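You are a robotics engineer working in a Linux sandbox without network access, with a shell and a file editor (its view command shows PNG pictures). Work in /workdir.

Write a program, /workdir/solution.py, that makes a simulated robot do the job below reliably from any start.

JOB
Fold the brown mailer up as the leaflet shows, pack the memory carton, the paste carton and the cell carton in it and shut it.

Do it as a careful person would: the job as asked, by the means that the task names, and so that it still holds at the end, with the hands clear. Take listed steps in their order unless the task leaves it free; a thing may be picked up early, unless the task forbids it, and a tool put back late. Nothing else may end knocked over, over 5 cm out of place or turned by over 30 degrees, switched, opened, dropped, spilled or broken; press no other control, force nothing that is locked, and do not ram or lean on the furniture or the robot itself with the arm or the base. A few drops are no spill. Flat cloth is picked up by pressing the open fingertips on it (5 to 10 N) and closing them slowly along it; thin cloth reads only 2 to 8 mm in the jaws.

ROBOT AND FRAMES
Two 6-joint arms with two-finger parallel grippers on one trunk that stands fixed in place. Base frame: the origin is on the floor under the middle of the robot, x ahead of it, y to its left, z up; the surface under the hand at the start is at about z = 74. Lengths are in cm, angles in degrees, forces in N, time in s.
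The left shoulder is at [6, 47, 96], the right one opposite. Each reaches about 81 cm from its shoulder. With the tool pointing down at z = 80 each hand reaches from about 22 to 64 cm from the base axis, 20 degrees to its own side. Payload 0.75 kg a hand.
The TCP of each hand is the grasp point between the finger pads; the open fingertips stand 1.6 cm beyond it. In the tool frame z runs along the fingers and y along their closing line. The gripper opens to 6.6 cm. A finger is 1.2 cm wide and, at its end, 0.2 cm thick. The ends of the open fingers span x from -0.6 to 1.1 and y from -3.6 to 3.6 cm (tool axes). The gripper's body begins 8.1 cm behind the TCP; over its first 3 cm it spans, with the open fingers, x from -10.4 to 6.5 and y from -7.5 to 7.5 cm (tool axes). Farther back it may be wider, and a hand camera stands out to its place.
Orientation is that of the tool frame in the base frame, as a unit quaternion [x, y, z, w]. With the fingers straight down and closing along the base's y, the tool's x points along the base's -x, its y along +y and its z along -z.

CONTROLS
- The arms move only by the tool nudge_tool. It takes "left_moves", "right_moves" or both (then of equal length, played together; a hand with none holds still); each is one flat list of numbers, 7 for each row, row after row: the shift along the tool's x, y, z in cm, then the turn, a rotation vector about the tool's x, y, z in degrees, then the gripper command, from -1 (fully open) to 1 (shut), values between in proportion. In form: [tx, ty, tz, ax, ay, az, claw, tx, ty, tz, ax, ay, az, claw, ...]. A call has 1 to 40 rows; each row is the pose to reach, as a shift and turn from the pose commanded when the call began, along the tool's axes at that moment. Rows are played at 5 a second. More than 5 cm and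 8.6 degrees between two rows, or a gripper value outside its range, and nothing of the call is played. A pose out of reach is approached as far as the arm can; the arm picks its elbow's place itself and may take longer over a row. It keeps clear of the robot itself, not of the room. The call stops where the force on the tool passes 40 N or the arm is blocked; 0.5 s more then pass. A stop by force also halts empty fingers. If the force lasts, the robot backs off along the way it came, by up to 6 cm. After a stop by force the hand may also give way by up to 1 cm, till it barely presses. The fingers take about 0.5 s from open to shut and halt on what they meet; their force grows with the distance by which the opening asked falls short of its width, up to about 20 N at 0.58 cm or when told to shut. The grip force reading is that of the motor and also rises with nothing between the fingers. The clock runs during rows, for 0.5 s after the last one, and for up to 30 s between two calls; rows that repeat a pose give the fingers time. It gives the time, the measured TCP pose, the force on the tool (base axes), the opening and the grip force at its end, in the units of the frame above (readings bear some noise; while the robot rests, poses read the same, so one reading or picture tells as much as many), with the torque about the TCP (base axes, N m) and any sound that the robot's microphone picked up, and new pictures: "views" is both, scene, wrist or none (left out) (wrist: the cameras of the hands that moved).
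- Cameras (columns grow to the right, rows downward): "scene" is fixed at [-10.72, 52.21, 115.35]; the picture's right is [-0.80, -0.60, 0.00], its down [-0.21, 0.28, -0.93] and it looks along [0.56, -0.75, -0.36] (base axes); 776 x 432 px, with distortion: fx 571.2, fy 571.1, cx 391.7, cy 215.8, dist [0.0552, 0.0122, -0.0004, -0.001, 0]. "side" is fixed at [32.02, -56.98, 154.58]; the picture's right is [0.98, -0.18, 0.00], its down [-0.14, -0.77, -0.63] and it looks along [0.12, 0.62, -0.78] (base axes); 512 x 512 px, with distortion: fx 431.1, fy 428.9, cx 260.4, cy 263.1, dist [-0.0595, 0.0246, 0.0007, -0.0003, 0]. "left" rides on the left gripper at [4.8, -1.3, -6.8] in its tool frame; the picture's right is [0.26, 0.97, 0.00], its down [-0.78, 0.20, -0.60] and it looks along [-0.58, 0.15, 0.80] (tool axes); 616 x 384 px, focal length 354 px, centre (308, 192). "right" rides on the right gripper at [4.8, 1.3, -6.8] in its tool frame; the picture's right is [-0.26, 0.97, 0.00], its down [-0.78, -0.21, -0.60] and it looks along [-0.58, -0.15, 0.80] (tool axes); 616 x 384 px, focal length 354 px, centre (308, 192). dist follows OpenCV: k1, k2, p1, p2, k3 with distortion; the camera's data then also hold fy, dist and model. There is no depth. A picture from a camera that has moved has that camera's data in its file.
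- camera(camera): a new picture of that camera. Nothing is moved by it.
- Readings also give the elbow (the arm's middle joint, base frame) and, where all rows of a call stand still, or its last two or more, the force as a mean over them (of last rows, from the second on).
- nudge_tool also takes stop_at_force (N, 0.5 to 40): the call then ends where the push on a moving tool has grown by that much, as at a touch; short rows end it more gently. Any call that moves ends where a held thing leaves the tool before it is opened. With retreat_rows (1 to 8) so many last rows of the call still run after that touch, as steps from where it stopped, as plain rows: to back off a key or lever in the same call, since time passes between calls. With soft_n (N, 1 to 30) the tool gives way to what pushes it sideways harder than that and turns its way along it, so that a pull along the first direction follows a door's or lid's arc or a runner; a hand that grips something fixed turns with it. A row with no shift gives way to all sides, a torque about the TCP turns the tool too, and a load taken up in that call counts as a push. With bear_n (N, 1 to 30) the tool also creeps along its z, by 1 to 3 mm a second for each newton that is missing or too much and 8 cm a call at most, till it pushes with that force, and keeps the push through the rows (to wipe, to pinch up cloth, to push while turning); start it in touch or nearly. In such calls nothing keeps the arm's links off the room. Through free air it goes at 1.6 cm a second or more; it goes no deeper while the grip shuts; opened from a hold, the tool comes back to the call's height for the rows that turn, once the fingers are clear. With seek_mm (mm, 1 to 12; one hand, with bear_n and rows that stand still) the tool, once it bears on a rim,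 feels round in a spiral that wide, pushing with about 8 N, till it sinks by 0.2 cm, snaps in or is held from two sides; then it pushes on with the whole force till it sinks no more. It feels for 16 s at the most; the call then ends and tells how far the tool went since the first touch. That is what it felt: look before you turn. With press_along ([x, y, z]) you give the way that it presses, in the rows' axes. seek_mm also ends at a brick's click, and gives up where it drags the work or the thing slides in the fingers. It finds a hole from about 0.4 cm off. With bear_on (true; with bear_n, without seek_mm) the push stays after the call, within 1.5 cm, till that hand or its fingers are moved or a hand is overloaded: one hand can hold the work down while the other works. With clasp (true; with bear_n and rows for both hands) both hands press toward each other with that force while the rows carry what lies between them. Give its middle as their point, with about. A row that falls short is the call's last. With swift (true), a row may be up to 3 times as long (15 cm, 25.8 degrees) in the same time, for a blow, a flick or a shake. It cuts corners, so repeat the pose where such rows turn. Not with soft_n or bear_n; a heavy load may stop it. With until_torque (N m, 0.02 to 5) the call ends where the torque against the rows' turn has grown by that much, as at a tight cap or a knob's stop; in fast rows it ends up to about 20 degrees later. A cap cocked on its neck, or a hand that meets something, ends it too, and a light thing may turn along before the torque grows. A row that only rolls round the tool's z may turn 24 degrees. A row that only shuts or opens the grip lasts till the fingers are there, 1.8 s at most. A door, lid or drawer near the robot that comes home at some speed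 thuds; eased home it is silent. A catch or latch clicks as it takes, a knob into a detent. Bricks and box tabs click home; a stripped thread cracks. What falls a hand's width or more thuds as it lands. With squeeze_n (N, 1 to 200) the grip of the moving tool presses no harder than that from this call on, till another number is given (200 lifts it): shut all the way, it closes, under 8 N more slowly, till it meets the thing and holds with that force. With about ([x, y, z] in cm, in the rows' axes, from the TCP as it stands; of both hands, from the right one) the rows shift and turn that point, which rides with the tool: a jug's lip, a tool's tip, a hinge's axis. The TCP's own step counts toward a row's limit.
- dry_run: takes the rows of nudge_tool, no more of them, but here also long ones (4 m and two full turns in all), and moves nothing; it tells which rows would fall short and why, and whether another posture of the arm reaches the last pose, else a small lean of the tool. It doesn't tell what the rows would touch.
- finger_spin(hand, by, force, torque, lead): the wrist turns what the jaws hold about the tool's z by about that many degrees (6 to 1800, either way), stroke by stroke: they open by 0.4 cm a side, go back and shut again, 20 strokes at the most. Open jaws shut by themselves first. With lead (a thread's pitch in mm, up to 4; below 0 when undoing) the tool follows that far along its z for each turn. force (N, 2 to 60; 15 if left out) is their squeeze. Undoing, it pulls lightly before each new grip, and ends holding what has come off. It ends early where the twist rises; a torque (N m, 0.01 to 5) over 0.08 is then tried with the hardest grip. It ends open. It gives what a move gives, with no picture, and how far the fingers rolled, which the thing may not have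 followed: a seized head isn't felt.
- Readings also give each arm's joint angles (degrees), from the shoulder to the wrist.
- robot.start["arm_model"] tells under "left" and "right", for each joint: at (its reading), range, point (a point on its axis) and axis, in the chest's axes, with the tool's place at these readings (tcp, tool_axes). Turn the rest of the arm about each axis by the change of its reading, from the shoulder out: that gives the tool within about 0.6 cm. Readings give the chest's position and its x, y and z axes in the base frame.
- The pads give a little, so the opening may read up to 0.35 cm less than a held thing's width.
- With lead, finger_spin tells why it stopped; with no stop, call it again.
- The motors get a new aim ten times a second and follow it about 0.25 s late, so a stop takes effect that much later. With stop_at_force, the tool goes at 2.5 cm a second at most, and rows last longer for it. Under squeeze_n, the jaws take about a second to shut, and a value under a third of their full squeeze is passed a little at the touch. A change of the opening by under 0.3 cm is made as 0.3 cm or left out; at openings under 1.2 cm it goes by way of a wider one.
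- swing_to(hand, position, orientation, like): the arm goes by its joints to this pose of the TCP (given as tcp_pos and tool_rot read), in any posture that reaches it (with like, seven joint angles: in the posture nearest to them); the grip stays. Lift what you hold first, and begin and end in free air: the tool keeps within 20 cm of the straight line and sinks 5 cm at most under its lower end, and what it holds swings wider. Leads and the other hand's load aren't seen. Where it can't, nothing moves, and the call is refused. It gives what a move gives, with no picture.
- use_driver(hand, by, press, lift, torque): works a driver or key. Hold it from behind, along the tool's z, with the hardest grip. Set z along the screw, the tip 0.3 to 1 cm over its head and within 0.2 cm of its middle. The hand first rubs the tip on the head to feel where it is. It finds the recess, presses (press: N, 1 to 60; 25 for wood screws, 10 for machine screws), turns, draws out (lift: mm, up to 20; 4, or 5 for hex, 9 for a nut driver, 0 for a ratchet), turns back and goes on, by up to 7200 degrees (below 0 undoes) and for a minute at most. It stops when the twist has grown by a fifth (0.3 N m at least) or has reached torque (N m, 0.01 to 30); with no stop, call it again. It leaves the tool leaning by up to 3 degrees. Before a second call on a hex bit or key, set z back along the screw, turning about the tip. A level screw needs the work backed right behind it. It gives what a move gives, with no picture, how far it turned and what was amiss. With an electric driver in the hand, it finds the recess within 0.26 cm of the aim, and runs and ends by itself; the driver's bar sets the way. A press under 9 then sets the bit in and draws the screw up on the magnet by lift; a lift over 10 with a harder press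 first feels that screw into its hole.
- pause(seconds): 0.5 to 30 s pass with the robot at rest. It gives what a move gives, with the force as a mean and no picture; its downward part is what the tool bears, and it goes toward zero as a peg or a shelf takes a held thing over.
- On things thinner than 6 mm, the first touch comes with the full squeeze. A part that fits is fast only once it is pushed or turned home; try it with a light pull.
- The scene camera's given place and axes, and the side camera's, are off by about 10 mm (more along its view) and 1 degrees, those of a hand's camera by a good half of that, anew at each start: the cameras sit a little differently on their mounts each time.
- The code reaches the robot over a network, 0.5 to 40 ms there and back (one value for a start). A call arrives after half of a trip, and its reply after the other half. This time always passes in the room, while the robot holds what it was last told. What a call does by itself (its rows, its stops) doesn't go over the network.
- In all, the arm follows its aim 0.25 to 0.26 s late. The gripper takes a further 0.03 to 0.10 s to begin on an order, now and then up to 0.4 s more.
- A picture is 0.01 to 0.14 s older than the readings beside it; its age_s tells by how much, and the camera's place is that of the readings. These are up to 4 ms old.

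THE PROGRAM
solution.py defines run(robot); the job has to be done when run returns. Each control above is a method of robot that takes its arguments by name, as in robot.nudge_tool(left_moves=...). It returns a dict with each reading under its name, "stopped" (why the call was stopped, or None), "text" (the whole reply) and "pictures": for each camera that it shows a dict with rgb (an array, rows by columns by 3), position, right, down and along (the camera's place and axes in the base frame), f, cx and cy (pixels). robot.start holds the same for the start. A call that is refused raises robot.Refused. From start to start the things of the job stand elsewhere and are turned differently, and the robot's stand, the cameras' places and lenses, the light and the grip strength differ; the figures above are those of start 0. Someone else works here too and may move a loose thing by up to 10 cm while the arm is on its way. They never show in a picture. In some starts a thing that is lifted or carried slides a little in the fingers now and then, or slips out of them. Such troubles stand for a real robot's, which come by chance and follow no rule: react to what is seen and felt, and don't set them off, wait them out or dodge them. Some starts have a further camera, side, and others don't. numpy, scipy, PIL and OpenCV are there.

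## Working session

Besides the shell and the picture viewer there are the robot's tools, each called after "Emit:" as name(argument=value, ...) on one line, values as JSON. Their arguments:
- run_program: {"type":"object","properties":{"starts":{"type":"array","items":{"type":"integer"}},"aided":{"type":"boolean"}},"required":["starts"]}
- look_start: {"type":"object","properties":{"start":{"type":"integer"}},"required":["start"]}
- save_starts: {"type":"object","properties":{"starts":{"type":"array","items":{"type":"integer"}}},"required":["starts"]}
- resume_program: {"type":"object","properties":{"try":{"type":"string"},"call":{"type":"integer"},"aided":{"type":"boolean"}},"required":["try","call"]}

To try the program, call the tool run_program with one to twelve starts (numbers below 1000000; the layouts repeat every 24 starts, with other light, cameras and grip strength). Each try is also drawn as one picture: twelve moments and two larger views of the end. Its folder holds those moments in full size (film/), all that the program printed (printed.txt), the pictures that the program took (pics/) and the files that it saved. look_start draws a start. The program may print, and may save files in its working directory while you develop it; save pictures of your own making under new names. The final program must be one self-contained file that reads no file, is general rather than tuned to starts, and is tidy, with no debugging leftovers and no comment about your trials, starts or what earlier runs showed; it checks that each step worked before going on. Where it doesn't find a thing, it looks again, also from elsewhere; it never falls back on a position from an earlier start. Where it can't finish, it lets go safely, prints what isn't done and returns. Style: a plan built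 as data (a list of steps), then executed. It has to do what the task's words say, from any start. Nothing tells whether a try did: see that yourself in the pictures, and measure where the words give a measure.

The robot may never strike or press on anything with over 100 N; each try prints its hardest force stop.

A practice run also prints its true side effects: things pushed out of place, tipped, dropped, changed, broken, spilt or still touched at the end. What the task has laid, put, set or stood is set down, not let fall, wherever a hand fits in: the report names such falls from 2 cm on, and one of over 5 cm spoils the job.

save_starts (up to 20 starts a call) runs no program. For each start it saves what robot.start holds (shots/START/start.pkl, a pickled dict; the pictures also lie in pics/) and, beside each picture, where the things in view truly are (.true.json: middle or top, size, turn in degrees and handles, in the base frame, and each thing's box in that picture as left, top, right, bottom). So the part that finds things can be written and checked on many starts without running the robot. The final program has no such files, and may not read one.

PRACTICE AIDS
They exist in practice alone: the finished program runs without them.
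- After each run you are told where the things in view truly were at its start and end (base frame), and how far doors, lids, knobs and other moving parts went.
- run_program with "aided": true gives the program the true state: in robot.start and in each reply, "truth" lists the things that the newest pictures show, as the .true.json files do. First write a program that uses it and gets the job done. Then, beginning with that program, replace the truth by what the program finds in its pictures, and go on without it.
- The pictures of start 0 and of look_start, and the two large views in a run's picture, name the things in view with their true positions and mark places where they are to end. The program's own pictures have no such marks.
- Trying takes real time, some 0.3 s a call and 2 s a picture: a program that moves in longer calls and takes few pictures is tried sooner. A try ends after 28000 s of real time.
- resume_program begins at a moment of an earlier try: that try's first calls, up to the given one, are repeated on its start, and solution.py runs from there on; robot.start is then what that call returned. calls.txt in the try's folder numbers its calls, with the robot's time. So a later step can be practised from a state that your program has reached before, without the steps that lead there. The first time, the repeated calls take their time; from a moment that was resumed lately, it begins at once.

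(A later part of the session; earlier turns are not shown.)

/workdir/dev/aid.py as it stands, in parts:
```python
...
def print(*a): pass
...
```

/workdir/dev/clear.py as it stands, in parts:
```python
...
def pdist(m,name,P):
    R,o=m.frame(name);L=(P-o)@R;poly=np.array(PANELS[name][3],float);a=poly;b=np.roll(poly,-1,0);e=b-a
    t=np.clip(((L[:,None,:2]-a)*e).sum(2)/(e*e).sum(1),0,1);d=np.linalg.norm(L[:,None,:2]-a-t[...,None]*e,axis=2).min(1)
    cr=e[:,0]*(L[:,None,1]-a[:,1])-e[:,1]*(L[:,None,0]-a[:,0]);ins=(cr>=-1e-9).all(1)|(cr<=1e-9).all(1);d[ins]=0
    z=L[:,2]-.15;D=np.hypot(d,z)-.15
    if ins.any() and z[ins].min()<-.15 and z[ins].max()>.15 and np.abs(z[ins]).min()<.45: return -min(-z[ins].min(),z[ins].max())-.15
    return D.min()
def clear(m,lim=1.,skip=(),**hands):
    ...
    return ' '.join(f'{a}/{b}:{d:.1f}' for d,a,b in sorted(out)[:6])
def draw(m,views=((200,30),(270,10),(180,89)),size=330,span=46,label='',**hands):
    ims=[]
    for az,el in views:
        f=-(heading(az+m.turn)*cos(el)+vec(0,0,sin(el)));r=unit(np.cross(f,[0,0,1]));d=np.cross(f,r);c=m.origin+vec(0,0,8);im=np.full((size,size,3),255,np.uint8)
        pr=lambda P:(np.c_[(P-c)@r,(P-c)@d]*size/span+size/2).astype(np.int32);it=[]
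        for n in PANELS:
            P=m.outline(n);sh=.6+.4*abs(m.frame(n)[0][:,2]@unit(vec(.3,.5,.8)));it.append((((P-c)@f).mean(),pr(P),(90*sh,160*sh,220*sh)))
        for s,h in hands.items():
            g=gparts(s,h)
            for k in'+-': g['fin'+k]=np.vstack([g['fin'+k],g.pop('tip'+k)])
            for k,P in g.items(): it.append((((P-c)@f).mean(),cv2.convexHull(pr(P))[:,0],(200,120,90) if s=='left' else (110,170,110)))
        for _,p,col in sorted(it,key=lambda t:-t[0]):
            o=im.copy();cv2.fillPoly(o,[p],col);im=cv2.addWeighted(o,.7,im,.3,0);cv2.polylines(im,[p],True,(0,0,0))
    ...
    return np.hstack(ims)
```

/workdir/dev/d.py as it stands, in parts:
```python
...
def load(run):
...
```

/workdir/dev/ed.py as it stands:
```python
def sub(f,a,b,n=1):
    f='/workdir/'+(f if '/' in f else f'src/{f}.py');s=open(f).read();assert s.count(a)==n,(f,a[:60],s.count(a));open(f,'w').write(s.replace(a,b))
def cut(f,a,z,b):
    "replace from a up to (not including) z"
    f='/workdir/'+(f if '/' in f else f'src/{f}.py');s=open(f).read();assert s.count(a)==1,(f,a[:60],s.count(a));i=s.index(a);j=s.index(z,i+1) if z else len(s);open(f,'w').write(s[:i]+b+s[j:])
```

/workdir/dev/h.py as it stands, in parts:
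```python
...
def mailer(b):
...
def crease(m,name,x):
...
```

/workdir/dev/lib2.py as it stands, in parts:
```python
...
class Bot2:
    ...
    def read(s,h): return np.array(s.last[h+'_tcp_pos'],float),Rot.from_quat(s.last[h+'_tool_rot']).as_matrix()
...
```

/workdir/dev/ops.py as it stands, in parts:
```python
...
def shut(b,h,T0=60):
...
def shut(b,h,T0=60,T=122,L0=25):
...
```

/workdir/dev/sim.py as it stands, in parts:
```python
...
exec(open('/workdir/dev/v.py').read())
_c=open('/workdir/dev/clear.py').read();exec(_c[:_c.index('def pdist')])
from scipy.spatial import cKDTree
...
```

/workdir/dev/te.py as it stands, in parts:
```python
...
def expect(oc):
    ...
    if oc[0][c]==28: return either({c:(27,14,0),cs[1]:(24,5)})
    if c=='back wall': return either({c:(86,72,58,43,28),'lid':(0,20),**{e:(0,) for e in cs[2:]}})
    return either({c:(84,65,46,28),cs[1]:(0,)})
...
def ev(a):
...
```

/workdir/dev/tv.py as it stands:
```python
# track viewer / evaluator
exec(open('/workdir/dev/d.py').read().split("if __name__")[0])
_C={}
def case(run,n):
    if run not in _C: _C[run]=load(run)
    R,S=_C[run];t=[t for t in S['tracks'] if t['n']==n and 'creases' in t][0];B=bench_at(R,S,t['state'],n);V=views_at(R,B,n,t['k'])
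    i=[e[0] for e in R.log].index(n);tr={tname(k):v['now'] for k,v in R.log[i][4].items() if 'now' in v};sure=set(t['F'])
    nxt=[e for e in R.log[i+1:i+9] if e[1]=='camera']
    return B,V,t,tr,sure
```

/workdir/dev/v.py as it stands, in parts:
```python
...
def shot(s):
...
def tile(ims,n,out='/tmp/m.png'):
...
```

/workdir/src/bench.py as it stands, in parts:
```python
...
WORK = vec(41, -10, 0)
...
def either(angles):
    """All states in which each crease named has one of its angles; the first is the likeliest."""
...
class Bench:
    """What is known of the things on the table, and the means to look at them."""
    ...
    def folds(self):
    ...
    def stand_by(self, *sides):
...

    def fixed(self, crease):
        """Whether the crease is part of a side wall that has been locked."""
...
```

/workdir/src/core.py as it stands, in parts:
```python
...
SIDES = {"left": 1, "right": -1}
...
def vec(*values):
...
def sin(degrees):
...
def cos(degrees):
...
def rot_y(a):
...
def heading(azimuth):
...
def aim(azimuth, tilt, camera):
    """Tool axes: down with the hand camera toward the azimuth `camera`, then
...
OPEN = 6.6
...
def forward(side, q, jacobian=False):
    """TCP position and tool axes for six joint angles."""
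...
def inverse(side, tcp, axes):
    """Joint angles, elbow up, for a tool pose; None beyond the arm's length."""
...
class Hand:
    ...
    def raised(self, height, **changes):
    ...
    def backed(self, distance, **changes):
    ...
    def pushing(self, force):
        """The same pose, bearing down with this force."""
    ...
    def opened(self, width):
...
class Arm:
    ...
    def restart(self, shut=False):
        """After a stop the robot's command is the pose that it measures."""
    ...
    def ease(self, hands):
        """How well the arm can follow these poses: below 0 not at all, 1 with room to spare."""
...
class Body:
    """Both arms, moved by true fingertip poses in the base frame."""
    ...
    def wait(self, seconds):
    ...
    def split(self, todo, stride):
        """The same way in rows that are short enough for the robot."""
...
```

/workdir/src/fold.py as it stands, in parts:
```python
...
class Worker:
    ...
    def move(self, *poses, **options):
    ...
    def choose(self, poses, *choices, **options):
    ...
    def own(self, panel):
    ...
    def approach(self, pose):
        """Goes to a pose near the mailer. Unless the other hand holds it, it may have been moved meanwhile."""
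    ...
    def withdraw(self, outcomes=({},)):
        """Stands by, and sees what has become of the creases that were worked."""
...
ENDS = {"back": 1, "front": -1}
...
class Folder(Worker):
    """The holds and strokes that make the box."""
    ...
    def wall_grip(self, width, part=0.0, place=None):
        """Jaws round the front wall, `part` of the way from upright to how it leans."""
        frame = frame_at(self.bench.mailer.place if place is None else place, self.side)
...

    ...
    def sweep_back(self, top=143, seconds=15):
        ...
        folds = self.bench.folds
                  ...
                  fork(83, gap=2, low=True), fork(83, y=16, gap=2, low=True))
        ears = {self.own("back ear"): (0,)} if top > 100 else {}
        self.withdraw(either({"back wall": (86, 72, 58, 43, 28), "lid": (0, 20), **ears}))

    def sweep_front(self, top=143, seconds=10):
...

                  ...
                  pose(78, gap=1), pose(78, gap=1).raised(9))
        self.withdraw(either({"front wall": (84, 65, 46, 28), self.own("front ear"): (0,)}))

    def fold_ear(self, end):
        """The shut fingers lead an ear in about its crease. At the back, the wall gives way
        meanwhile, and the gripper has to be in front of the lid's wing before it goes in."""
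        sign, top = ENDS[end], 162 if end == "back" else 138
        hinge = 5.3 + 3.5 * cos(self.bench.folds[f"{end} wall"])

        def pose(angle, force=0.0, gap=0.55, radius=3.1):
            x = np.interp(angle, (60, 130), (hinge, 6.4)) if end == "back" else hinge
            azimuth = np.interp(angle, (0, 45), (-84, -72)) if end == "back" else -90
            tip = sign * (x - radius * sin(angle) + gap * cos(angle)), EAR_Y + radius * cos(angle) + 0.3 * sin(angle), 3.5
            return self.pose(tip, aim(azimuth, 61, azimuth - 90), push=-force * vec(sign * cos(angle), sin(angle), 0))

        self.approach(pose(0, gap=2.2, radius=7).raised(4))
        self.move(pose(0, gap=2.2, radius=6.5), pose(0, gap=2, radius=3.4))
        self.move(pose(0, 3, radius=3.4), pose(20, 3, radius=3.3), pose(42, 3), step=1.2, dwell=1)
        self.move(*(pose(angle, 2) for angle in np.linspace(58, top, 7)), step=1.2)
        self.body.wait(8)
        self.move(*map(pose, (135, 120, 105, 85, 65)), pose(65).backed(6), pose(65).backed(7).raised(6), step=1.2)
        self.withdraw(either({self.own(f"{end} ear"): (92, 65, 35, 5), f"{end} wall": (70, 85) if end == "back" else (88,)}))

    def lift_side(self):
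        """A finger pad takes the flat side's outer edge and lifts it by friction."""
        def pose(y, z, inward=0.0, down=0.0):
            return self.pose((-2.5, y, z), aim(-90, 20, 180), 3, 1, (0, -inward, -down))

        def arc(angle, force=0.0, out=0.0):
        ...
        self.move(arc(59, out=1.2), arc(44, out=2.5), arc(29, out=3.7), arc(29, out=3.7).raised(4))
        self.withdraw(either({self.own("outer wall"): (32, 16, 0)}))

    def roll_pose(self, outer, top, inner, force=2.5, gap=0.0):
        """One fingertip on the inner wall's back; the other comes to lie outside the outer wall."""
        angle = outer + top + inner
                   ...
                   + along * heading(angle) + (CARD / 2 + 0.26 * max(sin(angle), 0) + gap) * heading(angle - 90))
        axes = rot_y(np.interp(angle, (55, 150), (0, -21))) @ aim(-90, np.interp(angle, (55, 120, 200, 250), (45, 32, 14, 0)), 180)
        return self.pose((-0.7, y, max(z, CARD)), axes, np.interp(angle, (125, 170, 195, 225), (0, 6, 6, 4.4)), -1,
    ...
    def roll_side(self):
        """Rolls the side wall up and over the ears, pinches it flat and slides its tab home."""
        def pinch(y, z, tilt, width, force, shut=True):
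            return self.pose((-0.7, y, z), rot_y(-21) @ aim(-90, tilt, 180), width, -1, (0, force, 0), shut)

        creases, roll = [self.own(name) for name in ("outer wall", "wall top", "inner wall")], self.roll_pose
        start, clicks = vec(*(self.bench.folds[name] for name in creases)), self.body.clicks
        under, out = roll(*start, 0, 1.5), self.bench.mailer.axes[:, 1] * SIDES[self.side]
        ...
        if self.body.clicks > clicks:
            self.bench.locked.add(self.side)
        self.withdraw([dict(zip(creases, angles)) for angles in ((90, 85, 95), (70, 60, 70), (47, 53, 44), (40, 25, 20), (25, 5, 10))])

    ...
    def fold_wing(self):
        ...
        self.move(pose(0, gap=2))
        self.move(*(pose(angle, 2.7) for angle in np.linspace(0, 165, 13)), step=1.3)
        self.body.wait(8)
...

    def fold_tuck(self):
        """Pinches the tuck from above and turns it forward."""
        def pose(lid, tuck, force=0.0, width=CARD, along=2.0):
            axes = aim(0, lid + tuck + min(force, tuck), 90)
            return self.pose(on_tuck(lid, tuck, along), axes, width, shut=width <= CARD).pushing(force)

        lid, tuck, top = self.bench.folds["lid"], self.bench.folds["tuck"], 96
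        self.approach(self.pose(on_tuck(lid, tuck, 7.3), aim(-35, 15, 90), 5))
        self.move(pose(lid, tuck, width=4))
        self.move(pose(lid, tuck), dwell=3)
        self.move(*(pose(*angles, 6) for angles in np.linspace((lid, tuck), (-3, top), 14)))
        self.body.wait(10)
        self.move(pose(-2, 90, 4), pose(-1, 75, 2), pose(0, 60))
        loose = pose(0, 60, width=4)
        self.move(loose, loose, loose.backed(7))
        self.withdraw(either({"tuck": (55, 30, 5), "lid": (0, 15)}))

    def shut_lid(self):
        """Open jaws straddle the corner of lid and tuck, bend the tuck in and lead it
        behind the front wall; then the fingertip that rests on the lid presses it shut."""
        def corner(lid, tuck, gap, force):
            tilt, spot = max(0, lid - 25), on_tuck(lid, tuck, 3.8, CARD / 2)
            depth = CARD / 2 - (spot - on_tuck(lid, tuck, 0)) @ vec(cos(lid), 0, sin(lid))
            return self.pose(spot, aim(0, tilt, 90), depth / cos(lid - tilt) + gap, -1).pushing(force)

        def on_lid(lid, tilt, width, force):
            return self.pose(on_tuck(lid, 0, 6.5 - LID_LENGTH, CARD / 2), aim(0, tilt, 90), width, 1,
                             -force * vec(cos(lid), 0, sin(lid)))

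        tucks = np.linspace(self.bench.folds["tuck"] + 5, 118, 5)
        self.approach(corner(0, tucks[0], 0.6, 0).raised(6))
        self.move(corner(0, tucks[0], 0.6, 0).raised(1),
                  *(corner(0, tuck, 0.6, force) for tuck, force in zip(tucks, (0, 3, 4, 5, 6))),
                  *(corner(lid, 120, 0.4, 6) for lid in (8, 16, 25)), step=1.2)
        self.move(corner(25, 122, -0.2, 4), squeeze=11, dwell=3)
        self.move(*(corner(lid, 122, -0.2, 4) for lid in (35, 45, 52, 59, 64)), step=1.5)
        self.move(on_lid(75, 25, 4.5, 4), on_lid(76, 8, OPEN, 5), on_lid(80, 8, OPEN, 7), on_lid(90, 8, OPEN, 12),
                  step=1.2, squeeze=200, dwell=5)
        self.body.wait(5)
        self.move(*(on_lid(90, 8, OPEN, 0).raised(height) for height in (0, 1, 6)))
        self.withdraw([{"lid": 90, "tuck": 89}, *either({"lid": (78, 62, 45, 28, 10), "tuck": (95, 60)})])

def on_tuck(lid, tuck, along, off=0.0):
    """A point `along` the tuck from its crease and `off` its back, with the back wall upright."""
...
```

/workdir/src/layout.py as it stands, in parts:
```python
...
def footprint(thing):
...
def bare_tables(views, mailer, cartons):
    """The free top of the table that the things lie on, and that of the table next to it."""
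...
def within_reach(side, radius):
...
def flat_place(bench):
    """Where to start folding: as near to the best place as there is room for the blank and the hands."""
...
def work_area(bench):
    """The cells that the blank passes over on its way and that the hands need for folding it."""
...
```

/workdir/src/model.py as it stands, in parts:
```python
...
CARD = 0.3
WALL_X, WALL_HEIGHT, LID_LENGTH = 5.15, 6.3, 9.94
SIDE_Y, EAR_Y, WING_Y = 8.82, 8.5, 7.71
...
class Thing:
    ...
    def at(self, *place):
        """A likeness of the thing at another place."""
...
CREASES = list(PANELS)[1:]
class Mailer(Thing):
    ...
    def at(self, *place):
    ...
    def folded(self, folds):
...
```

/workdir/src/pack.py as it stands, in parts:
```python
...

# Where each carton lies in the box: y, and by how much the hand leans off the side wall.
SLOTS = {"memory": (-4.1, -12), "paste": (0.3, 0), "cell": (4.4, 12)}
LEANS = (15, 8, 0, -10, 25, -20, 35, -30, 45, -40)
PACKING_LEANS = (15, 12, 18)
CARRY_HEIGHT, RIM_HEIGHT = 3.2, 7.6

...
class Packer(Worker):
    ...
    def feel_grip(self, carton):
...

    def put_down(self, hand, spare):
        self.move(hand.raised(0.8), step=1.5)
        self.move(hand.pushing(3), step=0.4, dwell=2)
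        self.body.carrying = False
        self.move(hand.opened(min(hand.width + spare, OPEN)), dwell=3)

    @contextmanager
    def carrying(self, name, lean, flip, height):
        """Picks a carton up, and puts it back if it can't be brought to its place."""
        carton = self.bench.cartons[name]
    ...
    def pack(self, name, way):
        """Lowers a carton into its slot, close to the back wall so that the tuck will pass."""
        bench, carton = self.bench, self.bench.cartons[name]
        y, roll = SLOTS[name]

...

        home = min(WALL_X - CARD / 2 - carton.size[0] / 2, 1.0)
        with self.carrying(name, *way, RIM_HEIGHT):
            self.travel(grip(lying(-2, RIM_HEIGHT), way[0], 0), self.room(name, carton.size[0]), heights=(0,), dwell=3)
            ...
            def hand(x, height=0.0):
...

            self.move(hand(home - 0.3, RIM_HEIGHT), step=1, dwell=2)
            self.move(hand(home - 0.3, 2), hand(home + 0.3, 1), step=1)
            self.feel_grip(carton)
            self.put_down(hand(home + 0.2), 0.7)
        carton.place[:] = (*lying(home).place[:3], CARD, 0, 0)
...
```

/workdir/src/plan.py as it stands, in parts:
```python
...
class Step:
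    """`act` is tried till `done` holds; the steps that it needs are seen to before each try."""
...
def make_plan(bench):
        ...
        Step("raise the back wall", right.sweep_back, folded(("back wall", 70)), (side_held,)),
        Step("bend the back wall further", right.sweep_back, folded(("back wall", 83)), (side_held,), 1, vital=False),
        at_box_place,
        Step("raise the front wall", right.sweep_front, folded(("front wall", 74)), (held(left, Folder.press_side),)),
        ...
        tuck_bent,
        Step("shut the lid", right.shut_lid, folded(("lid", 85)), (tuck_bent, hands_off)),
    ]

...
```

```bash
cd /workdir && sed -i 's/R,o=m.frame(name);L/R,o=m.frames()[name];L/' dev/clear.py && cat > dev/k.py <<'E'
# kinematic what-if helper
exec(open('/workdir/dev/te.py').read().split("def ev(")[0])
_c=open('/workdir/dev/clear.py').read();exec(_c[:_c.index('def draw')])
def fresh_bench(folds={},place=WORK):
    B=Bench(Rb(shot(20)[0]));B.mailer.place[:3]=place;B.folds.update(folds);return B
BOX={'front wall':90,'back wall':90,**{f'{s} {p}':90 for s in SIDES for p in('front ear','back ear','outer wall','wall top','inner wall')}}
E
cat > /tmp/a.py <<'E'
exec(open('/workdir/dev/k.py').read())
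for side in SIDES:
  B=fresh_bench({'front wall':90,'back wall':88});F=Folder(B,side)
  def pose(angle,lag=0,gap=.55):
    hinge=5.4
    radius,z,tilt,az=(np.interp(angle,(20,42,75),v) for v in((3.7,3.4,3.1),(1.9,2.0,3.3),(54,55,60),(-86,-78,-72)))
    x=np.interp(angle,(60,130),(hinge,6.4))
    return F.pose((x-radius*sin(angle)+gap*cos(angle)+lag,EAR_Y+radius*cos(angle)+.3*sin(angle),z),aim(az,tilt,az-90))
  for a in(0,20,42,58,75,93,110,128,145,162):
    m=B.mailer.folded({f'{side} back ear':a,'back wall':np.interp(a,(90,150),(88,60))})
    print(side,a,round(B.body[side].ease([pose(a)]),1),*[clear(m,2,(f'{side} back ear',),**{side:pose(a,l)})+' |' for l in(0,1.2)])
E
python3 /tmp/a.py
```

```text
left 0 0.7 lfin-/LBE:0.2 lrail/table:1.5 | lrail/table:1.5 |
left 20 0.7 lrail/table:1.5 | lrail/table:1.5 |
left 42 0.6 lfin-/LBE:0.2 lrail/LIW:1.4 lrail/table:1.4 | lrail/LIW:1.4 lrail/table:1.4 lrail/left wing:2.0 |
left 58 0.7 lrail/LIW:1.2 lrail/table:1.5 | lrail/LIW:1.2 lrail/table:1.5 lrail/left wing:1.9 |
left 75 0.8 lrail/LIW:1.4 lrail/table:1.7 | lrail/LIW:1.4 lrail/table:1.7 lrail/left wing:2.0 |
left 93 0.8 lrail/LIW:1.4 lrail/table:1.7 lrail/left wing:1.8 | lrail/left wing:1.2 lrail/LIW:1.4 lrail/table:1.7 |
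left 110 0.8 lrail/LIW:1.4 lrail/table:1.7 lcube/LFE:1.7 | lrail/LIW:1.4 lrail/table:1.7 |
left 128 0.8 lcube/LFE:1.3 lrail/LIW:1.4 lrail/table:1.7 | lrail/LIW:1.4 lrail/table:1.7 |
left 145 0.8 lrail/LIW:1.4 lcube/LFE:1.4 lrail/table:1.7 lrail/LWT:1.7 | lrail/LIW:1.4 lrail/table:1.7 lrail/LWT:1.7 |
left 162 0.8 lrail/LIW:1.4 lrail/LWT:1.5 lrail/table:1.7 lrail/LOW:1.8 lcube/LFE:1.9 | ltip+/BW:0.1 ltip-/BW:0.2 lfin+/LBE:0.3 lfin+/BW:0.3 lrail/LIW:1.4 lrail/LWT:1.5 |
right 0 0.7 rfin+/RBE:0.2 rrail/table:1.5 | rrail/table:1.5 |
right 20 0.7 rrail/table:1.5 | rrail/table:1.5 |
right 42 0.6 rfin+/RBE:0.2 rrail/RIW:1.4 rrail/table:1.4 | rrail/RIW:1.4 rrail/table:1.4 rrail/right wing:2.0 |
right 58 0.7 rrail/RIW:1.2 rrail/table:1.5 | rrail/RIW:1.2 rrail/table:1.5 rrail/right wing:1.9 |
right 75 0.8 rrail/RIW:1.4 rrail/table:1.7 | rrail/RIW:1.4 rrail/table:1.7 rrail/right wing:2.0 |
right 93 0.8 rrail/RIW:1.4 rrail/table:1.7 rrail/right wing:1.8 | rrail/right wing:1.2 rrail/RIW:1.4 rrail/table:1.7 |
right 110 0.8 rrail/RIW:1.4 rrail/table:1.7 rcube/RFE:1.7 | rrail/RIW:1.4 rrail/table:1.7 |
right 128 0.8 rcube/RFE:1.3 rrail/RIW:1.4 rrail/table:1.7 | rrail/RIW:1.4 rrail/table:1.7 |
right 145 0.8 rrail/RIW:1.4 rcube/RFE:1.4 rrail/table:1.7 rrail/RWT:1.7 | rrail/RIW:1.4 rrail/table:1.7 rrail/RWT:1.7 |
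right 162 0.8 rrail/RIW:1.4 rrail/RWT:1.5 rrail/table:1.7 rrail/ROW:1.8 rcube/RFE:1.9 | rtip-/BW:0.1 rtip+/BW:0.2 rfin-/RBE:0.3 rfin-/BW:0.3 rrail/RIW:1.4 rrail/RWT:1.5 |
```

```bash
cd /workdir && cat > /tmp/e.py <<'E'
exec(open('/workdir/dev/ed.py').read())
cut('fold',"    def fold_ear(self, end):","    def lift_side(",'''    def fold_ear(self, end):
        """The shut fingers lead an ear in about its crease. At the back they begin low, since the
        wall gives way, and the gripper has to be in front of the lid's wing before it goes in."""
        sign, back = ENDS[end], end == "back"
        hinge = 5.3 + 2.5 * cos(self.bench.folds[f"{end} wall"])

        def pose(angle, force=0.0, gap=0.55, out=0.0):
            radius, z, tilt, azimuth = (np.interp(angle, (20, 42, 75), values) for values in (
                (3.7, 3.4, 3.1), (1.9, 2, 3.3), (54, 55, 60), (-86, -78, -72)))
            x = np.interp(angle, (60, 130), (hinge, 6.4))
            if not back:
                x, z, tilt, azimuth = hinge, 3.5, 61, -90
            y = EAR_Y + out + radius * cos(angle) + 0.3 * sin(angle)
            return self.pose((sign * (x - radius * sin(angle) + gap * cos(angle)), y, z), aim(azimuth, tilt, azimuth - 90),
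                             push=-force * vec(sign * cos(angle), sin(angle), 0))

        self.approach(pose(0, gap=2.4, out=3.5).raised(5))
        self.move(pose(0, gap=2.4, out=3).raised(0.5), pose(0, gap=2.2), step=2)
        self.move(pose(0, 2.5), pose(20, 2.5), pose(42, 2.5), step=1.2, dwell=1)
        self.move(*(pose(angle, 2) for angle in np.linspace(58, 162 if back else 138, 7)), step=1.2)
        self.body.wait(8)
        self.move(*map(pose, (135, 120, 105, 85, 70)), pose(70).backed(6), pose(70).backed(7).raised(6), step=1.2)
        self.withdraw(either({self.own(f"{end} ear"): (92, 65, 35, 5), f"{end} wall": (70, 85) if back else (88,)}))

''')
cut('fold',"    def fold_tuck(self):","def on_tuck(",'''    def fold_tuck(self):
        """Pinches the tuck from above and turns it forward."""
        def pose(lean, lid, tuck, force=0.0, width=CARD, along=2.0):
            axes = rot_y(-lid - tuck - min(force, max(tuck, 0))) @ aim(-90, lean, 90)
            return self.pose(on_tuck(lid, tuck, along) + (0, 1, 0), axes, width, shut=width <= CARD).pushing(force)

        lid, tuck, top = self.bench.folds["lid"], self.bench.folds["tuck"], 96
        pose = partial(pose, *self.choose(lambda lean: [pose(lean, lid, tuck, 0, 5, 7.5), pose(lean, -3, top, 6)],
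                                          (10, 18, 26, 34)))
        self.approach(pose(lid, tuck, width=5, along=7.5))
        self.move(pose(lid, tuck, width=4))
        self.move(pose(lid, tuck), dwell=3)
        self.move(*(pose(*angles, 6) for angles in np.linspace((lid, tuck), (-3, top), 14)))
        self.body.wait(10)
        self.move(pose(-2, 90, 4), pose(-1, 75, 2), pose(0, 60))
        loose = pose(0, 60, width=4)
        self.move(loose, loose, loose.backed(7))
        self.withdraw(either({"tuck": (55, 30, 5), "lid": (0, 15)}))

    def shut_lid(self):
        """Open jaws straddle the corner of lid and tuck, bend the tuck in and lead it
        behind the front wall; then the fingertip that rests on the lid presses it shut."""
        def corner(lean, lid, tuck, gap, force):
            tilt, spot = max(0, lid - 25), on_tuck(lid, tuck, 3.8, CARD / 2)
            depth = CARD / 2 - (spot - on_tuck(lid, tuck, 0)) @ vec(cos(lid), 0, sin(lid))
            axes = rot_y(-tilt) @ aim(-90, lean, 90)
            return self.pose(spot, axes, depth / cos(lid - tilt) + gap, -1).pushing(force)

        tucks = np.linspace(self.bench.folds["tuck"] + 5, 118, 5)
        lean, = self.choose(lambda lean: [corner(lean, 0, tucks[0], 0.6, 0).raised(5)], (0, 6, 12, 18))
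        corner = partial(corner, lean)
        self.approach(corner(0, tucks[0], 0.6, 0).raised(5))
        self.move(corner(0, tucks[0], 0.6, 0).raised(1),
                  *(corner(0, tuck, 0.6, force) for tuck, force in zip(tucks, (0, 3, 4, 5, 6))),
                  *(corner(lid, 120, 0.4, 6) for lid in (8, 16, 25)), step=1.2)
        self.move(corner(25, 122, -0.2, 4), squeeze=11, dwell=3)
        self.move(*(corner(lid, 122, -0.2, 4) for lid in (35, 45, 52, 59, 64)), step=1.5)
        self.move(self.on_lid(75, 4, 25, 4.5), self.on_lid(76, 5), squeeze=200, step=1.2)
        self.push_lid(80, 12)

    def on_lid(self, lid, force, tilt=8, width=OPEN):
        return self.pose(on_tuck(lid, 0, 6.5 - LID_LENGTH, CARD / 2), aim(0, tilt, 90), width, 1,
                         -force * vec(cos(lid), 0, sin(lid)))

    def push_lid(self, lid, force):
        self.move(self.on_lid(lid, 7), self.on_lid(90, force), step=1.2, dwell=5)
        self.body.wait(5)
        self.move(*(self.on_lid(90, 0).raised(height) for height in (0, 1, 9)))
        self.withdraw([{"lid": 90, "tuck": 89}, *either({"lid": (78, 62, 45, 28, 10), "tuck": (95, 60)})])

    def press_lid(self):
        """Presses home a lid whose tuck is in."""
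        lid = self.bench.folds["lid"]
        self.approach(self.on_lid(lid, 0).raised(6))
        self.move(self.on_lid(lid, 0).raised(1))
        self.push_lid(lid, 18)


''')
sub('fold',"np.linspace(0, 165, 13)","np.linspace(0, 158, 13)")
sub('fold',"            self.bench.locked.add(self.side)\n        self.withdraw([dict","            self.bench.lock(self.side)\n        self.withdraw([{}] if self.side in self.bench.locked else\n                      [dict")
sub('fold',"            self.bench.locked.add(self.side)","            self.bench.lock(self.side)")
sub('bench',"    def fixed(self",'''    def lock(self, side):
        self.locked.add(side)
        self.folds.update({crease: 90.0 for crease in CREASES if self.fixed(crease) or crease == "back wall"})

    def fixed(self''')
sub('plan','''        Step("bend the back wall further", right.sweep_back, folded(("back wall", 83)), (side_held,), 1, vital=False),\n''','')
sub('plan','''        Step("shut the lid", right.shut_lid, folded(("lid", 85)), (tuck_bent, hands_off)),
''','''        Step("shut the lid", right.shut_lid, folded(("lid", 72)), (tuck_bent, hands_off)),
        Step("press the lid home", right.press_lid, folded(("lid", 87))),
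''')
# packing
sub('pack','''# Where each carton lies in the box: y, and by how much the hand leans off the side wall.
SLOTS = {"memory": (-4.1, -12), "paste": (0.3, 0), "cell": (4.4, 12)}''','''# Where each carton lies in the box, clear of the lid's tuck and wings: x, y, and
# by how much the hand leans off the side wall. The longest is put against the back wall.
SLOTS = {"memory": (0.4, -0.55, 0), "paste": (0.7, -4.85, -12), "cell": (0.6, 4.35, 12)}''')
sub('pack',"CARRY_HEIGHT, RIM_HEIGHT = 3.2, 7.6","CARRY_HEIGHT, RIM_HEIGHT = 3.2, 9.0")
cut('pack',"    def put_down(self","    @contextmanager",'''    def put_down(self, hand, spare):
        """Sets the carton down and eases the grip before it opens, lest the fingers fly apart."""
        self.move(hand.raised(0.8), step=1.5)
        self.move(hand.pushing(3), step=0.4, dwell=2, squeeze=6)
        self.body.carrying = False
        self.move(hand.opened(hand.width), dwell=1)
        self.move(hand.opened(min(hand.width + spare, OPEN)), dwell=3, squeeze=200)

''')
sub('pack','''        """Lowers a carton into its slot, close to the back wall so that the tuck will pass."""''','''        """Brings a carton over the box, sees how the two lie to each other, and lowers it into its slot."""''')
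sub('pack',"        y, roll = SLOTS[name]","        home, y, roll = SLOTS[name]")
sub('pack',"        home = min(WALL_X - CARD / 2 - carton.size[0] / 2, 1.0)\n","")
sub('pack','''            self.move(hand(home - 0.3, RIM_HEIGHT), step=1, dwell=2)
            self.move(hand(home - 0.3, 2), hand(home + 0.3, 1), step=1)
            self.feel_grip(carton)
            self.put_down(hand(home + 0.2), 0.7)''','''            self.move(hand(0.1, RIM_HEIGHT), step=1, dwell=2)
            self.move(hand(0.1, 2), hand(home, 1), step=1)
            self.feel_grip(carton)
            self.put_down(hand(home), 0.6)''')
E
python3 /tmp/e.py
cat > dev/reach.py <<'E'
# min ease of each fold op over real calibrations and the tolerated places
exec(open('/workdir/dev/k.py').read())
CAL=[]
for d in sorted(glob.glob('/workdir/runs/0[6-9][3-9]_*/states.pkl'))[:14]:
    S=pickle.load(open(d,'rb'))['states']
    if S: CAL.append({h:(a['offset'],a['shift']) for h,a in S[max(S)]['arms'].items()})
worst=[9]
def send(b,plan,opt):
    for row in plan:
        for h in row: worst[0]=min(worst[0],b[h].ease([row[h][2]]))
    for h,(t,a,g) in plan[-1].items(): b[h].command=b[h].read=(t,a);b[h].goal=g;b[h].width=g.width
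Body.send=send;Body.wait=lambda b,t:0;Bench.inspect=Bench.confirm=lambda *a,**k:0
W={'front wall':88,'back wall':86};L,Rr='left','right'
OPS=[(L,'press_side',(),{}),(Rr,'sweep_front',(),{'back wall':86,'front wall':25})]
for s in SIDES: OPS+=[(s,'pinch_wall',(),W),(s,'fold_ear',('back',),W),(s,'fold_ear',('front',),W),(s,'lift_side',(),W),(s,'sweep_back',(92,3),{**W,'back wall':62}),(s,'roll_side',(),{**W,f'{s} outer wall':32}),(s,'seat_side',(),W),(s,'fold_wing',(),BOX)]
OPS+=[(Rr,'fold_tuck',(),{**BOX,'tuck':-6,'lid':-4}),(Rr,'shut_lid',(),{**BOX,'tuck':50}),(Rr,'press_lid',(),{**BOX,'lid':80})]
def one(o):
    s,op,a,f=o;r=np.random.default_rng(0);E=[];msg=''
    for i in range(24):
        B=fresh_bench(f,WORK+(*heading(i*15)[:2]*1.56,r.choice([-4.8,4.8])))
        for h,(of,sh) in CAL[i%len(CAL)].items(): B.body[h].offset,B.body[h].shift=of,sh;B.body[h].restart()
        B.stand_by(*SIDES);worst[0]=9
        try: getattr(Folder(B,s),op)(*a);E.append(worst[0])
        except Failed as e: E.append(-9);msg=str(e)
    return f'{s} {op}{a} {np.sort(E)[[0,1,3,12]].round(1)} {msg}'
from multiprocessing import Pool
with Pool(2) as P: print(len(CAL),*P.map(one,[o for o in OPS if len(sys.argv)<2 or o[1] in sys.argv]),sep='\n')
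E
export OMP_NUM_THREADS=1; time python3 dev/reach.py
```

```text
9
left press_side() [1. 1. 1. 1.] 
right sweep_front() [-0.1 -0.1 -0.   0.9] 
left pinch_wall() [1. 1. 1. 1.] 
left fold_ear('back',) [0.5 0.5 0.6 0.6] 
left fold_ear('front',) [0.8 0.8 0.8 0.8] 
left lift_side() [1. 1. 1. 1.] 
left sweep_back(92, 3) [1. 1. 1. 1.] 
left roll_side() [-9. -9. -9.  1.] the left arm can't reach [41.1 -4.6 76.1]
left seat_side() [1. 1. 1. 1.] 
left fold_wing() [0.2 0.2 0.2 0.4] 
right pinch_wall() [1. 1. 1. 1.] 
right fold_ear('back',) [0.6 0.6 0.6 0.6] 
right fold_ear('front',) [0.8 0.8 0.8 0.8] 
right lift_side() [1. 1. 1. 1.] 
right sweep_back(92, 3) [1. 1. 1. 1.] 
right roll_side() [0.1 0.1 0.3 0.5] 
right seat_side() [1. 1. 1. 1.] 
right fold_wing() [0.7 0.7 0.7 1. ] 
right fold_tuck() [-9. -9. -9.  0.] the right arm can't reach [ 46.1 -11.5  90.3]
right shut_lid() [1. 1. 1. 1.] 
right press_lid() [1. 1. 1. 1.] 
real	0m30.936s
user	0m55.091s
sys	0m0.967s
```

```bash
cd /workdir && cat > /tmp/a.py <<'E'
exec(open('/workdir/dev/k.py').read())
for place in((41,-10,0),(42.5,-9,4),(39.5,-11,-4),(39.5,-9,4)):
  B=fresh_bench(BOX,place);F=Folder(B,'right');print(place)
  for y in(1,3):
   for lean in(-10,0,10,18,26):
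    def pose(lid,tuck,force=0,along=2.):
        return F.pose(on_tuck(lid,tuck,along)+(0,y,0),rot_y(-lid-tuck-min(force,max(tuck,0)))@aim(-90,lean,90),.3)
    H=[pose(-4,-6,0,7.5),pose(-4,-6),pose(-3,40,6),pose(-3,70,6),pose(-3,96,6)]
    print('  ',y,lean,[round(float(F.arm.ease([h])),1) for h in H],inverse('right',H[-1].tcp,H[-1].axes).round())
E
python3 /tmp/a.py
```

```text
(41, -10, 0)
   1 -10 [-9.0, -9.0, 1.0, 1.0, 1.0] [  66.   49.   96. -106.   89.   57.]
   1 0 [-9.0, 0.3, 1.0, 1.0, 1.0] [  64.   45.  105. -117.   86.   63.]
   1 10 [-9.0, 1.0, 1.0, 1.0, 0.9] [  62.   42.  113. -129.   83.   69.]
   1 18 [1.0, 1.0, 1.0, 0.9, 0.6] [  58.   40.  118. -140.   82.   74.]
   1 26 [1.0, 1.0, 0.3, 0.6, 0.4] [  54.   39.  122. -152.   81.   77.]
   3 -10 [-9.0, -9.0, 1.0, 1.0, 1.0] [  65.   47.  101. -107.   90.   60.]
   3 0 [-9.0, 1.0, 1.0, 1.0, 1.0] [  63.   43.  110. -118.   86.   66.]
   3 10 [1.0, 1.0, 1.0, 1.0, 0.8] [  60.   41.  117. -131.   85.   72.]
   3 18 [1.0, 1.0, 1.0, 0.8, 0.6] [  56.   39.  122. -142.   84.   76.]
   3 26 [1.0, 1.0, 0.1, 0.5, 0.4] [  52.   38.  126. -154.   83.   79.]
(42.5, -9, 4)
   1 -10 [-9.0, -9.0, 1.0, 1.0, 1.0] [  64.   49.   95. -111.   86.   58.]
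   1 0 [-9.0, -9.0, 1.0, 1.0, 1.0] [  62.   46.  104. -122.   83.   64.]
   1 10 [-9.0, 0.2, 1.0, 1.0, 0.7] [  59.   43.  111. -135.   80.   70.]
   1 18 [-9.0, 1.0, 0.9, 0.8, 0.5] [  55.   41.  116. -147.   79.   75.]
   1 26 [1.0, 1.0, 0.1, 0.4, 0.3] [  51.   40.  119. -159.   79.   79.]
   3 -10 [-9.0, -9.0, 1.0, 1.0, 1.0] [  63.   47.  100. -112.   86.   61.]
   3 0 [-9.0, -9.0, 1.0, 1.0, 1.0] [  61.   44.  108. -124.   83.   67.]
   3 10 [-9.0, 1.0, 1.0, 1.0, 0.7] [  57.   42.  115. -137.   82.   73.]
   3 18 [0.4, 1.0, 0.8, 0.7, 0.5] [  53.   40.  120. -149.   81.   77.]
   3 26 [1.0, 1.0, 0.0, 0.3, 0.2] [  49.   39.  123. -162.   80.   80.]
(39.5, -11, -4)
   1 -10 [-9.0, -0.0, 1.0, 1.0, 1.0] [  68.   48.   97. -102.   93.   57.]
   1 0 [-9.0, 1.0, 1.0, 1.0, 1.0] [  67.   45.  106. -111.   89.   63.]
   1 10 [1.0, 1.0, 1.0, 1.0, 1.0] [  64.   42.  115. -123.   86.   69.]
   1 18 [1.0, 1.0, 1.0, 1.0, 0.8] [  61.   40.  120. -133.   85.   73.]
   1 26 [1.0, 1.0, 0.5, 0.7, 0.5] [  57.   38.  125. -145.   84.   76.]
   3 -10 [-9.0, 1.0, 1.0, 1.0, 1.0] [  67.   46.  102. -102.   93.   60.]
   3 0 [1.0, 1.0, 1.0, 1.0, 1.0] [  66.   43.  111. -112.   89.   66.]
   3 10 [1.0, 1.0, 1.0, 1.0, 1.0] [  63.   40.  119. -124.   87.   71.]
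   3 18 [1.0, 1.0, 1.0, 1.0, 0.7] [  60.   39.  124. -135.   86.   75.]
   3 26 [1.0, 1.0, 0.4, 0.7, 0.5] [  56.   37.  129. -147.   86.   78.]
(39.5, -9, 4)
   1 -10 [-9.0, -9.0, 1.0, 1.0, 1.0] [  68.   48.   98. -108.   89.   59.]
   1 0 [-9.0, 0.4, 1.0, 1.0, 1.0] [  66.   44.  107. -119.   85.   65.]
   1 10 [-9.0, 1.0, 1.0, 1.0, 0.8] [  63.   42.  115. -131.   83.   71.]
   1 18 [1.0, 1.0, 1.0, 0.8, 0.6] [  59.   40.  120. -143.   82.   75.]
   1 26 [1.0, 1.0, 0.1, 0.5, 0.3] [  55.   39.  123. -155.   82.   78.]
   3 -10 [-9.0, -9.0, 1.0, 1.0, 1.0] [  67.   46.  103. -109.   89.   62.]
   3 0 [-9.0, 1.0, 1.0, 1.0, 1.0] [  65.   43.  112. -120.   86.   68.]
   3 10 [1.0, 1.0, 1.0, 1.0, 0.8] [  61.   40.  119. -133.   85.   73.]
   3 18 [1.0, 1.0, 0.8, 0.8, 0.5] [  58.   39.  123. -145.   84.   77.]
   3 26 [1.0, 1.0, -0.0, 0.4, 0.3] [  53.   38.  127. -158.   84.   80.]
```

```bash
cd /workdir && cat > /tmp/e.py <<'E'
exec(open('/workdir/dev/ed.py').read())
cut('fold',"        def pose(lean, lid, tuck, force=0.0, width=CARD, along=2.0):","        self.body.wait(10)",'''        def pose(lean, lid, tuck, force=0.0, width=CARD):
            axes = rot_y(-lid - tuck - min(force, max(tuck, 0))) @ aim(-90, lean, 90)
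            return self.pose(on_tuck(lid, tuck, 2) + (0, 2, 0), axes, width, shut=width <= CARD).pushing(force)

        lid, tuck = self.bench.folds["lid"], self.bench.folds["tuck"]
        way = np.linspace((lid, tuck), (-3, 96), 14)
        pose = partial(pose, *self.choose(lambda lean: [pose(lean, *angles) for angles in way], (0, 6, 12, 18)))
        self.approach(self.pose(on_tuck(lid, tuck, 7.3) + (0, 2, 0), aim(-40, max(tuck, 0) + 20, 90), 5))
        self.move(pose(lid, tuck, width=4))
        self.move(pose(lid, tuck), dwell=3)
        self.move(*(pose(*angles, 6) for angles in way))
''')
sub('fold',"def roll_pose(self, outer, top, inner, force=2.5, gap=0.0):","def roll_pose(self, lean, outer, top, inner, force=2.5, gap=0.0):")
sub('fold',"        axes = rot_y(np.interp(angle, (55, 150), (0, -21))) @ aim(-90, np.interp(angle, (55, 120, 200, 250), (45, 32, 14, 0)), 180)",
'''        tilt = np.interp(angle, (55, 120, 200, 250), (45, 32, 14, 0))
        axes = rot_y(np.interp(angle, (55, 150), (0, -lean))) @ aim(-90, tilt, 180)''')
cut('fold',"        def pinch(y, z, tilt, width, force, shut=True):","        start, clicks",'''        def pinch(lean, y, z, tilt, width, force, shut=True):
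            return self.pose((-0.7, y, z), rot_y(-lean) @ aim(-90, tilt, 180), width, -1, (0, force, 0), shut)

        lean, = self.choose(lambda lean: [pinch(lean, 6, 2.1, -6, 2.9, 0)], (21, 25, 29, 33))
        pinch, roll = partial(pinch, lean), partial(self.roll_pose, lean)
        creases = [self.own(name) for name in ("outer wall", "wall top", "inner wall")]
''')
E
python3 /tmp/e.py; export OMP_NUM_THREADS=1; python3 dev/reach.py roll_side fold_tuck; python3 dev/sim.py 10 14
```

```text
9
left roll_side() [0.4 0.5 0.6 1. ] 
right roll_side() [0.1 0.1 0.3 0.5] 
right fold_tuck() [0.6 0.7 0.8 1. ] 
10 [ 41. -10.] 557s 218c 160p cpu34 lcarry:p(15,180)>[41,6,28] rcarry:p(25,0)>[68,-28,48] lcarry:c(15,180)>[54,15,71] FAILED pack the memory carton Trouble with 'bring the memory carton to hand': there is no way to move the carton.
14 [ 41. -10.] 840s 333c 188p cpu29 lcarry:p(15,0)>[58,15,12] rcarry:c(45,0)>[70,-27,44] [fold_ear carton left 0.4] lslide:m30>[47,9,24] lcarry:m(15,180)>[36,8,84] rpack:m(15,0) lcarry:p(15,0)>[40,6,12] rpack:p(15,0) rcarry:c(35,0)>[66,-27,44] rpack:c(15,0) 
```

```bash
cd /workdir && cat > /tmp/a.py <<'E'
exec(open('/workdir/dev/v.py').read())
D=pickle.load(open('/tmp/D.pkl','rb'));ims=[]
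for s in(10,14,2,5):
    B,V,T=D[s];B.holder=None;B.locked=set();B.table,B.tables=bare_tables(V,B.mailer,B.cartons.values());B.flat_place=flat_place(B);B.blanks=B.blanks[:1] or [B.mailer.at(*B.mailer.place[:3])]
    im=np.zeros((*B.table.shape,3),np.uint8);im[B.tables]=90;im[B.table]=160;wa=work_area(B);im[wa]=im[wa]*.6+(60,0,0);im[footprint(B.mailer)]=(60,110,160)
    for (n,c),col in zip(B.cartons.items(),((0,200,0),(255,60,0),(0,220,220))): im[footprint(c)]=col;print(s,n,c.place[:3].round())
    for h in SIDES:
        for r in(58,68): im[within_reach(h,r)&~within_reach(h,r-.6)]=(0,0,255)
    ims.append(cv2.resize(im[::-1,::-1],None,fx=3,fy=3,interpolation=0))
tile(ims,2)
E
python3 /tmp/a.py
```

```text
10 memory [61. 12. 62.]
10 paste [ 47.  11. 108.]
10 cell [ 48.   1. 151.]
14 memory [56.  7. 24.]
14 paste [32. 12. 52.]
14 cell [44. 11. 44.]
2 memory [36. 15.  0.]
2 paste [ 40.   4. 104.]
2 cell [ 53.   3. 125.]
5 memory [60.  6. 74.]
5 paste [ 38.   8. 157.]
5 cell [47. 11. 84.]
```

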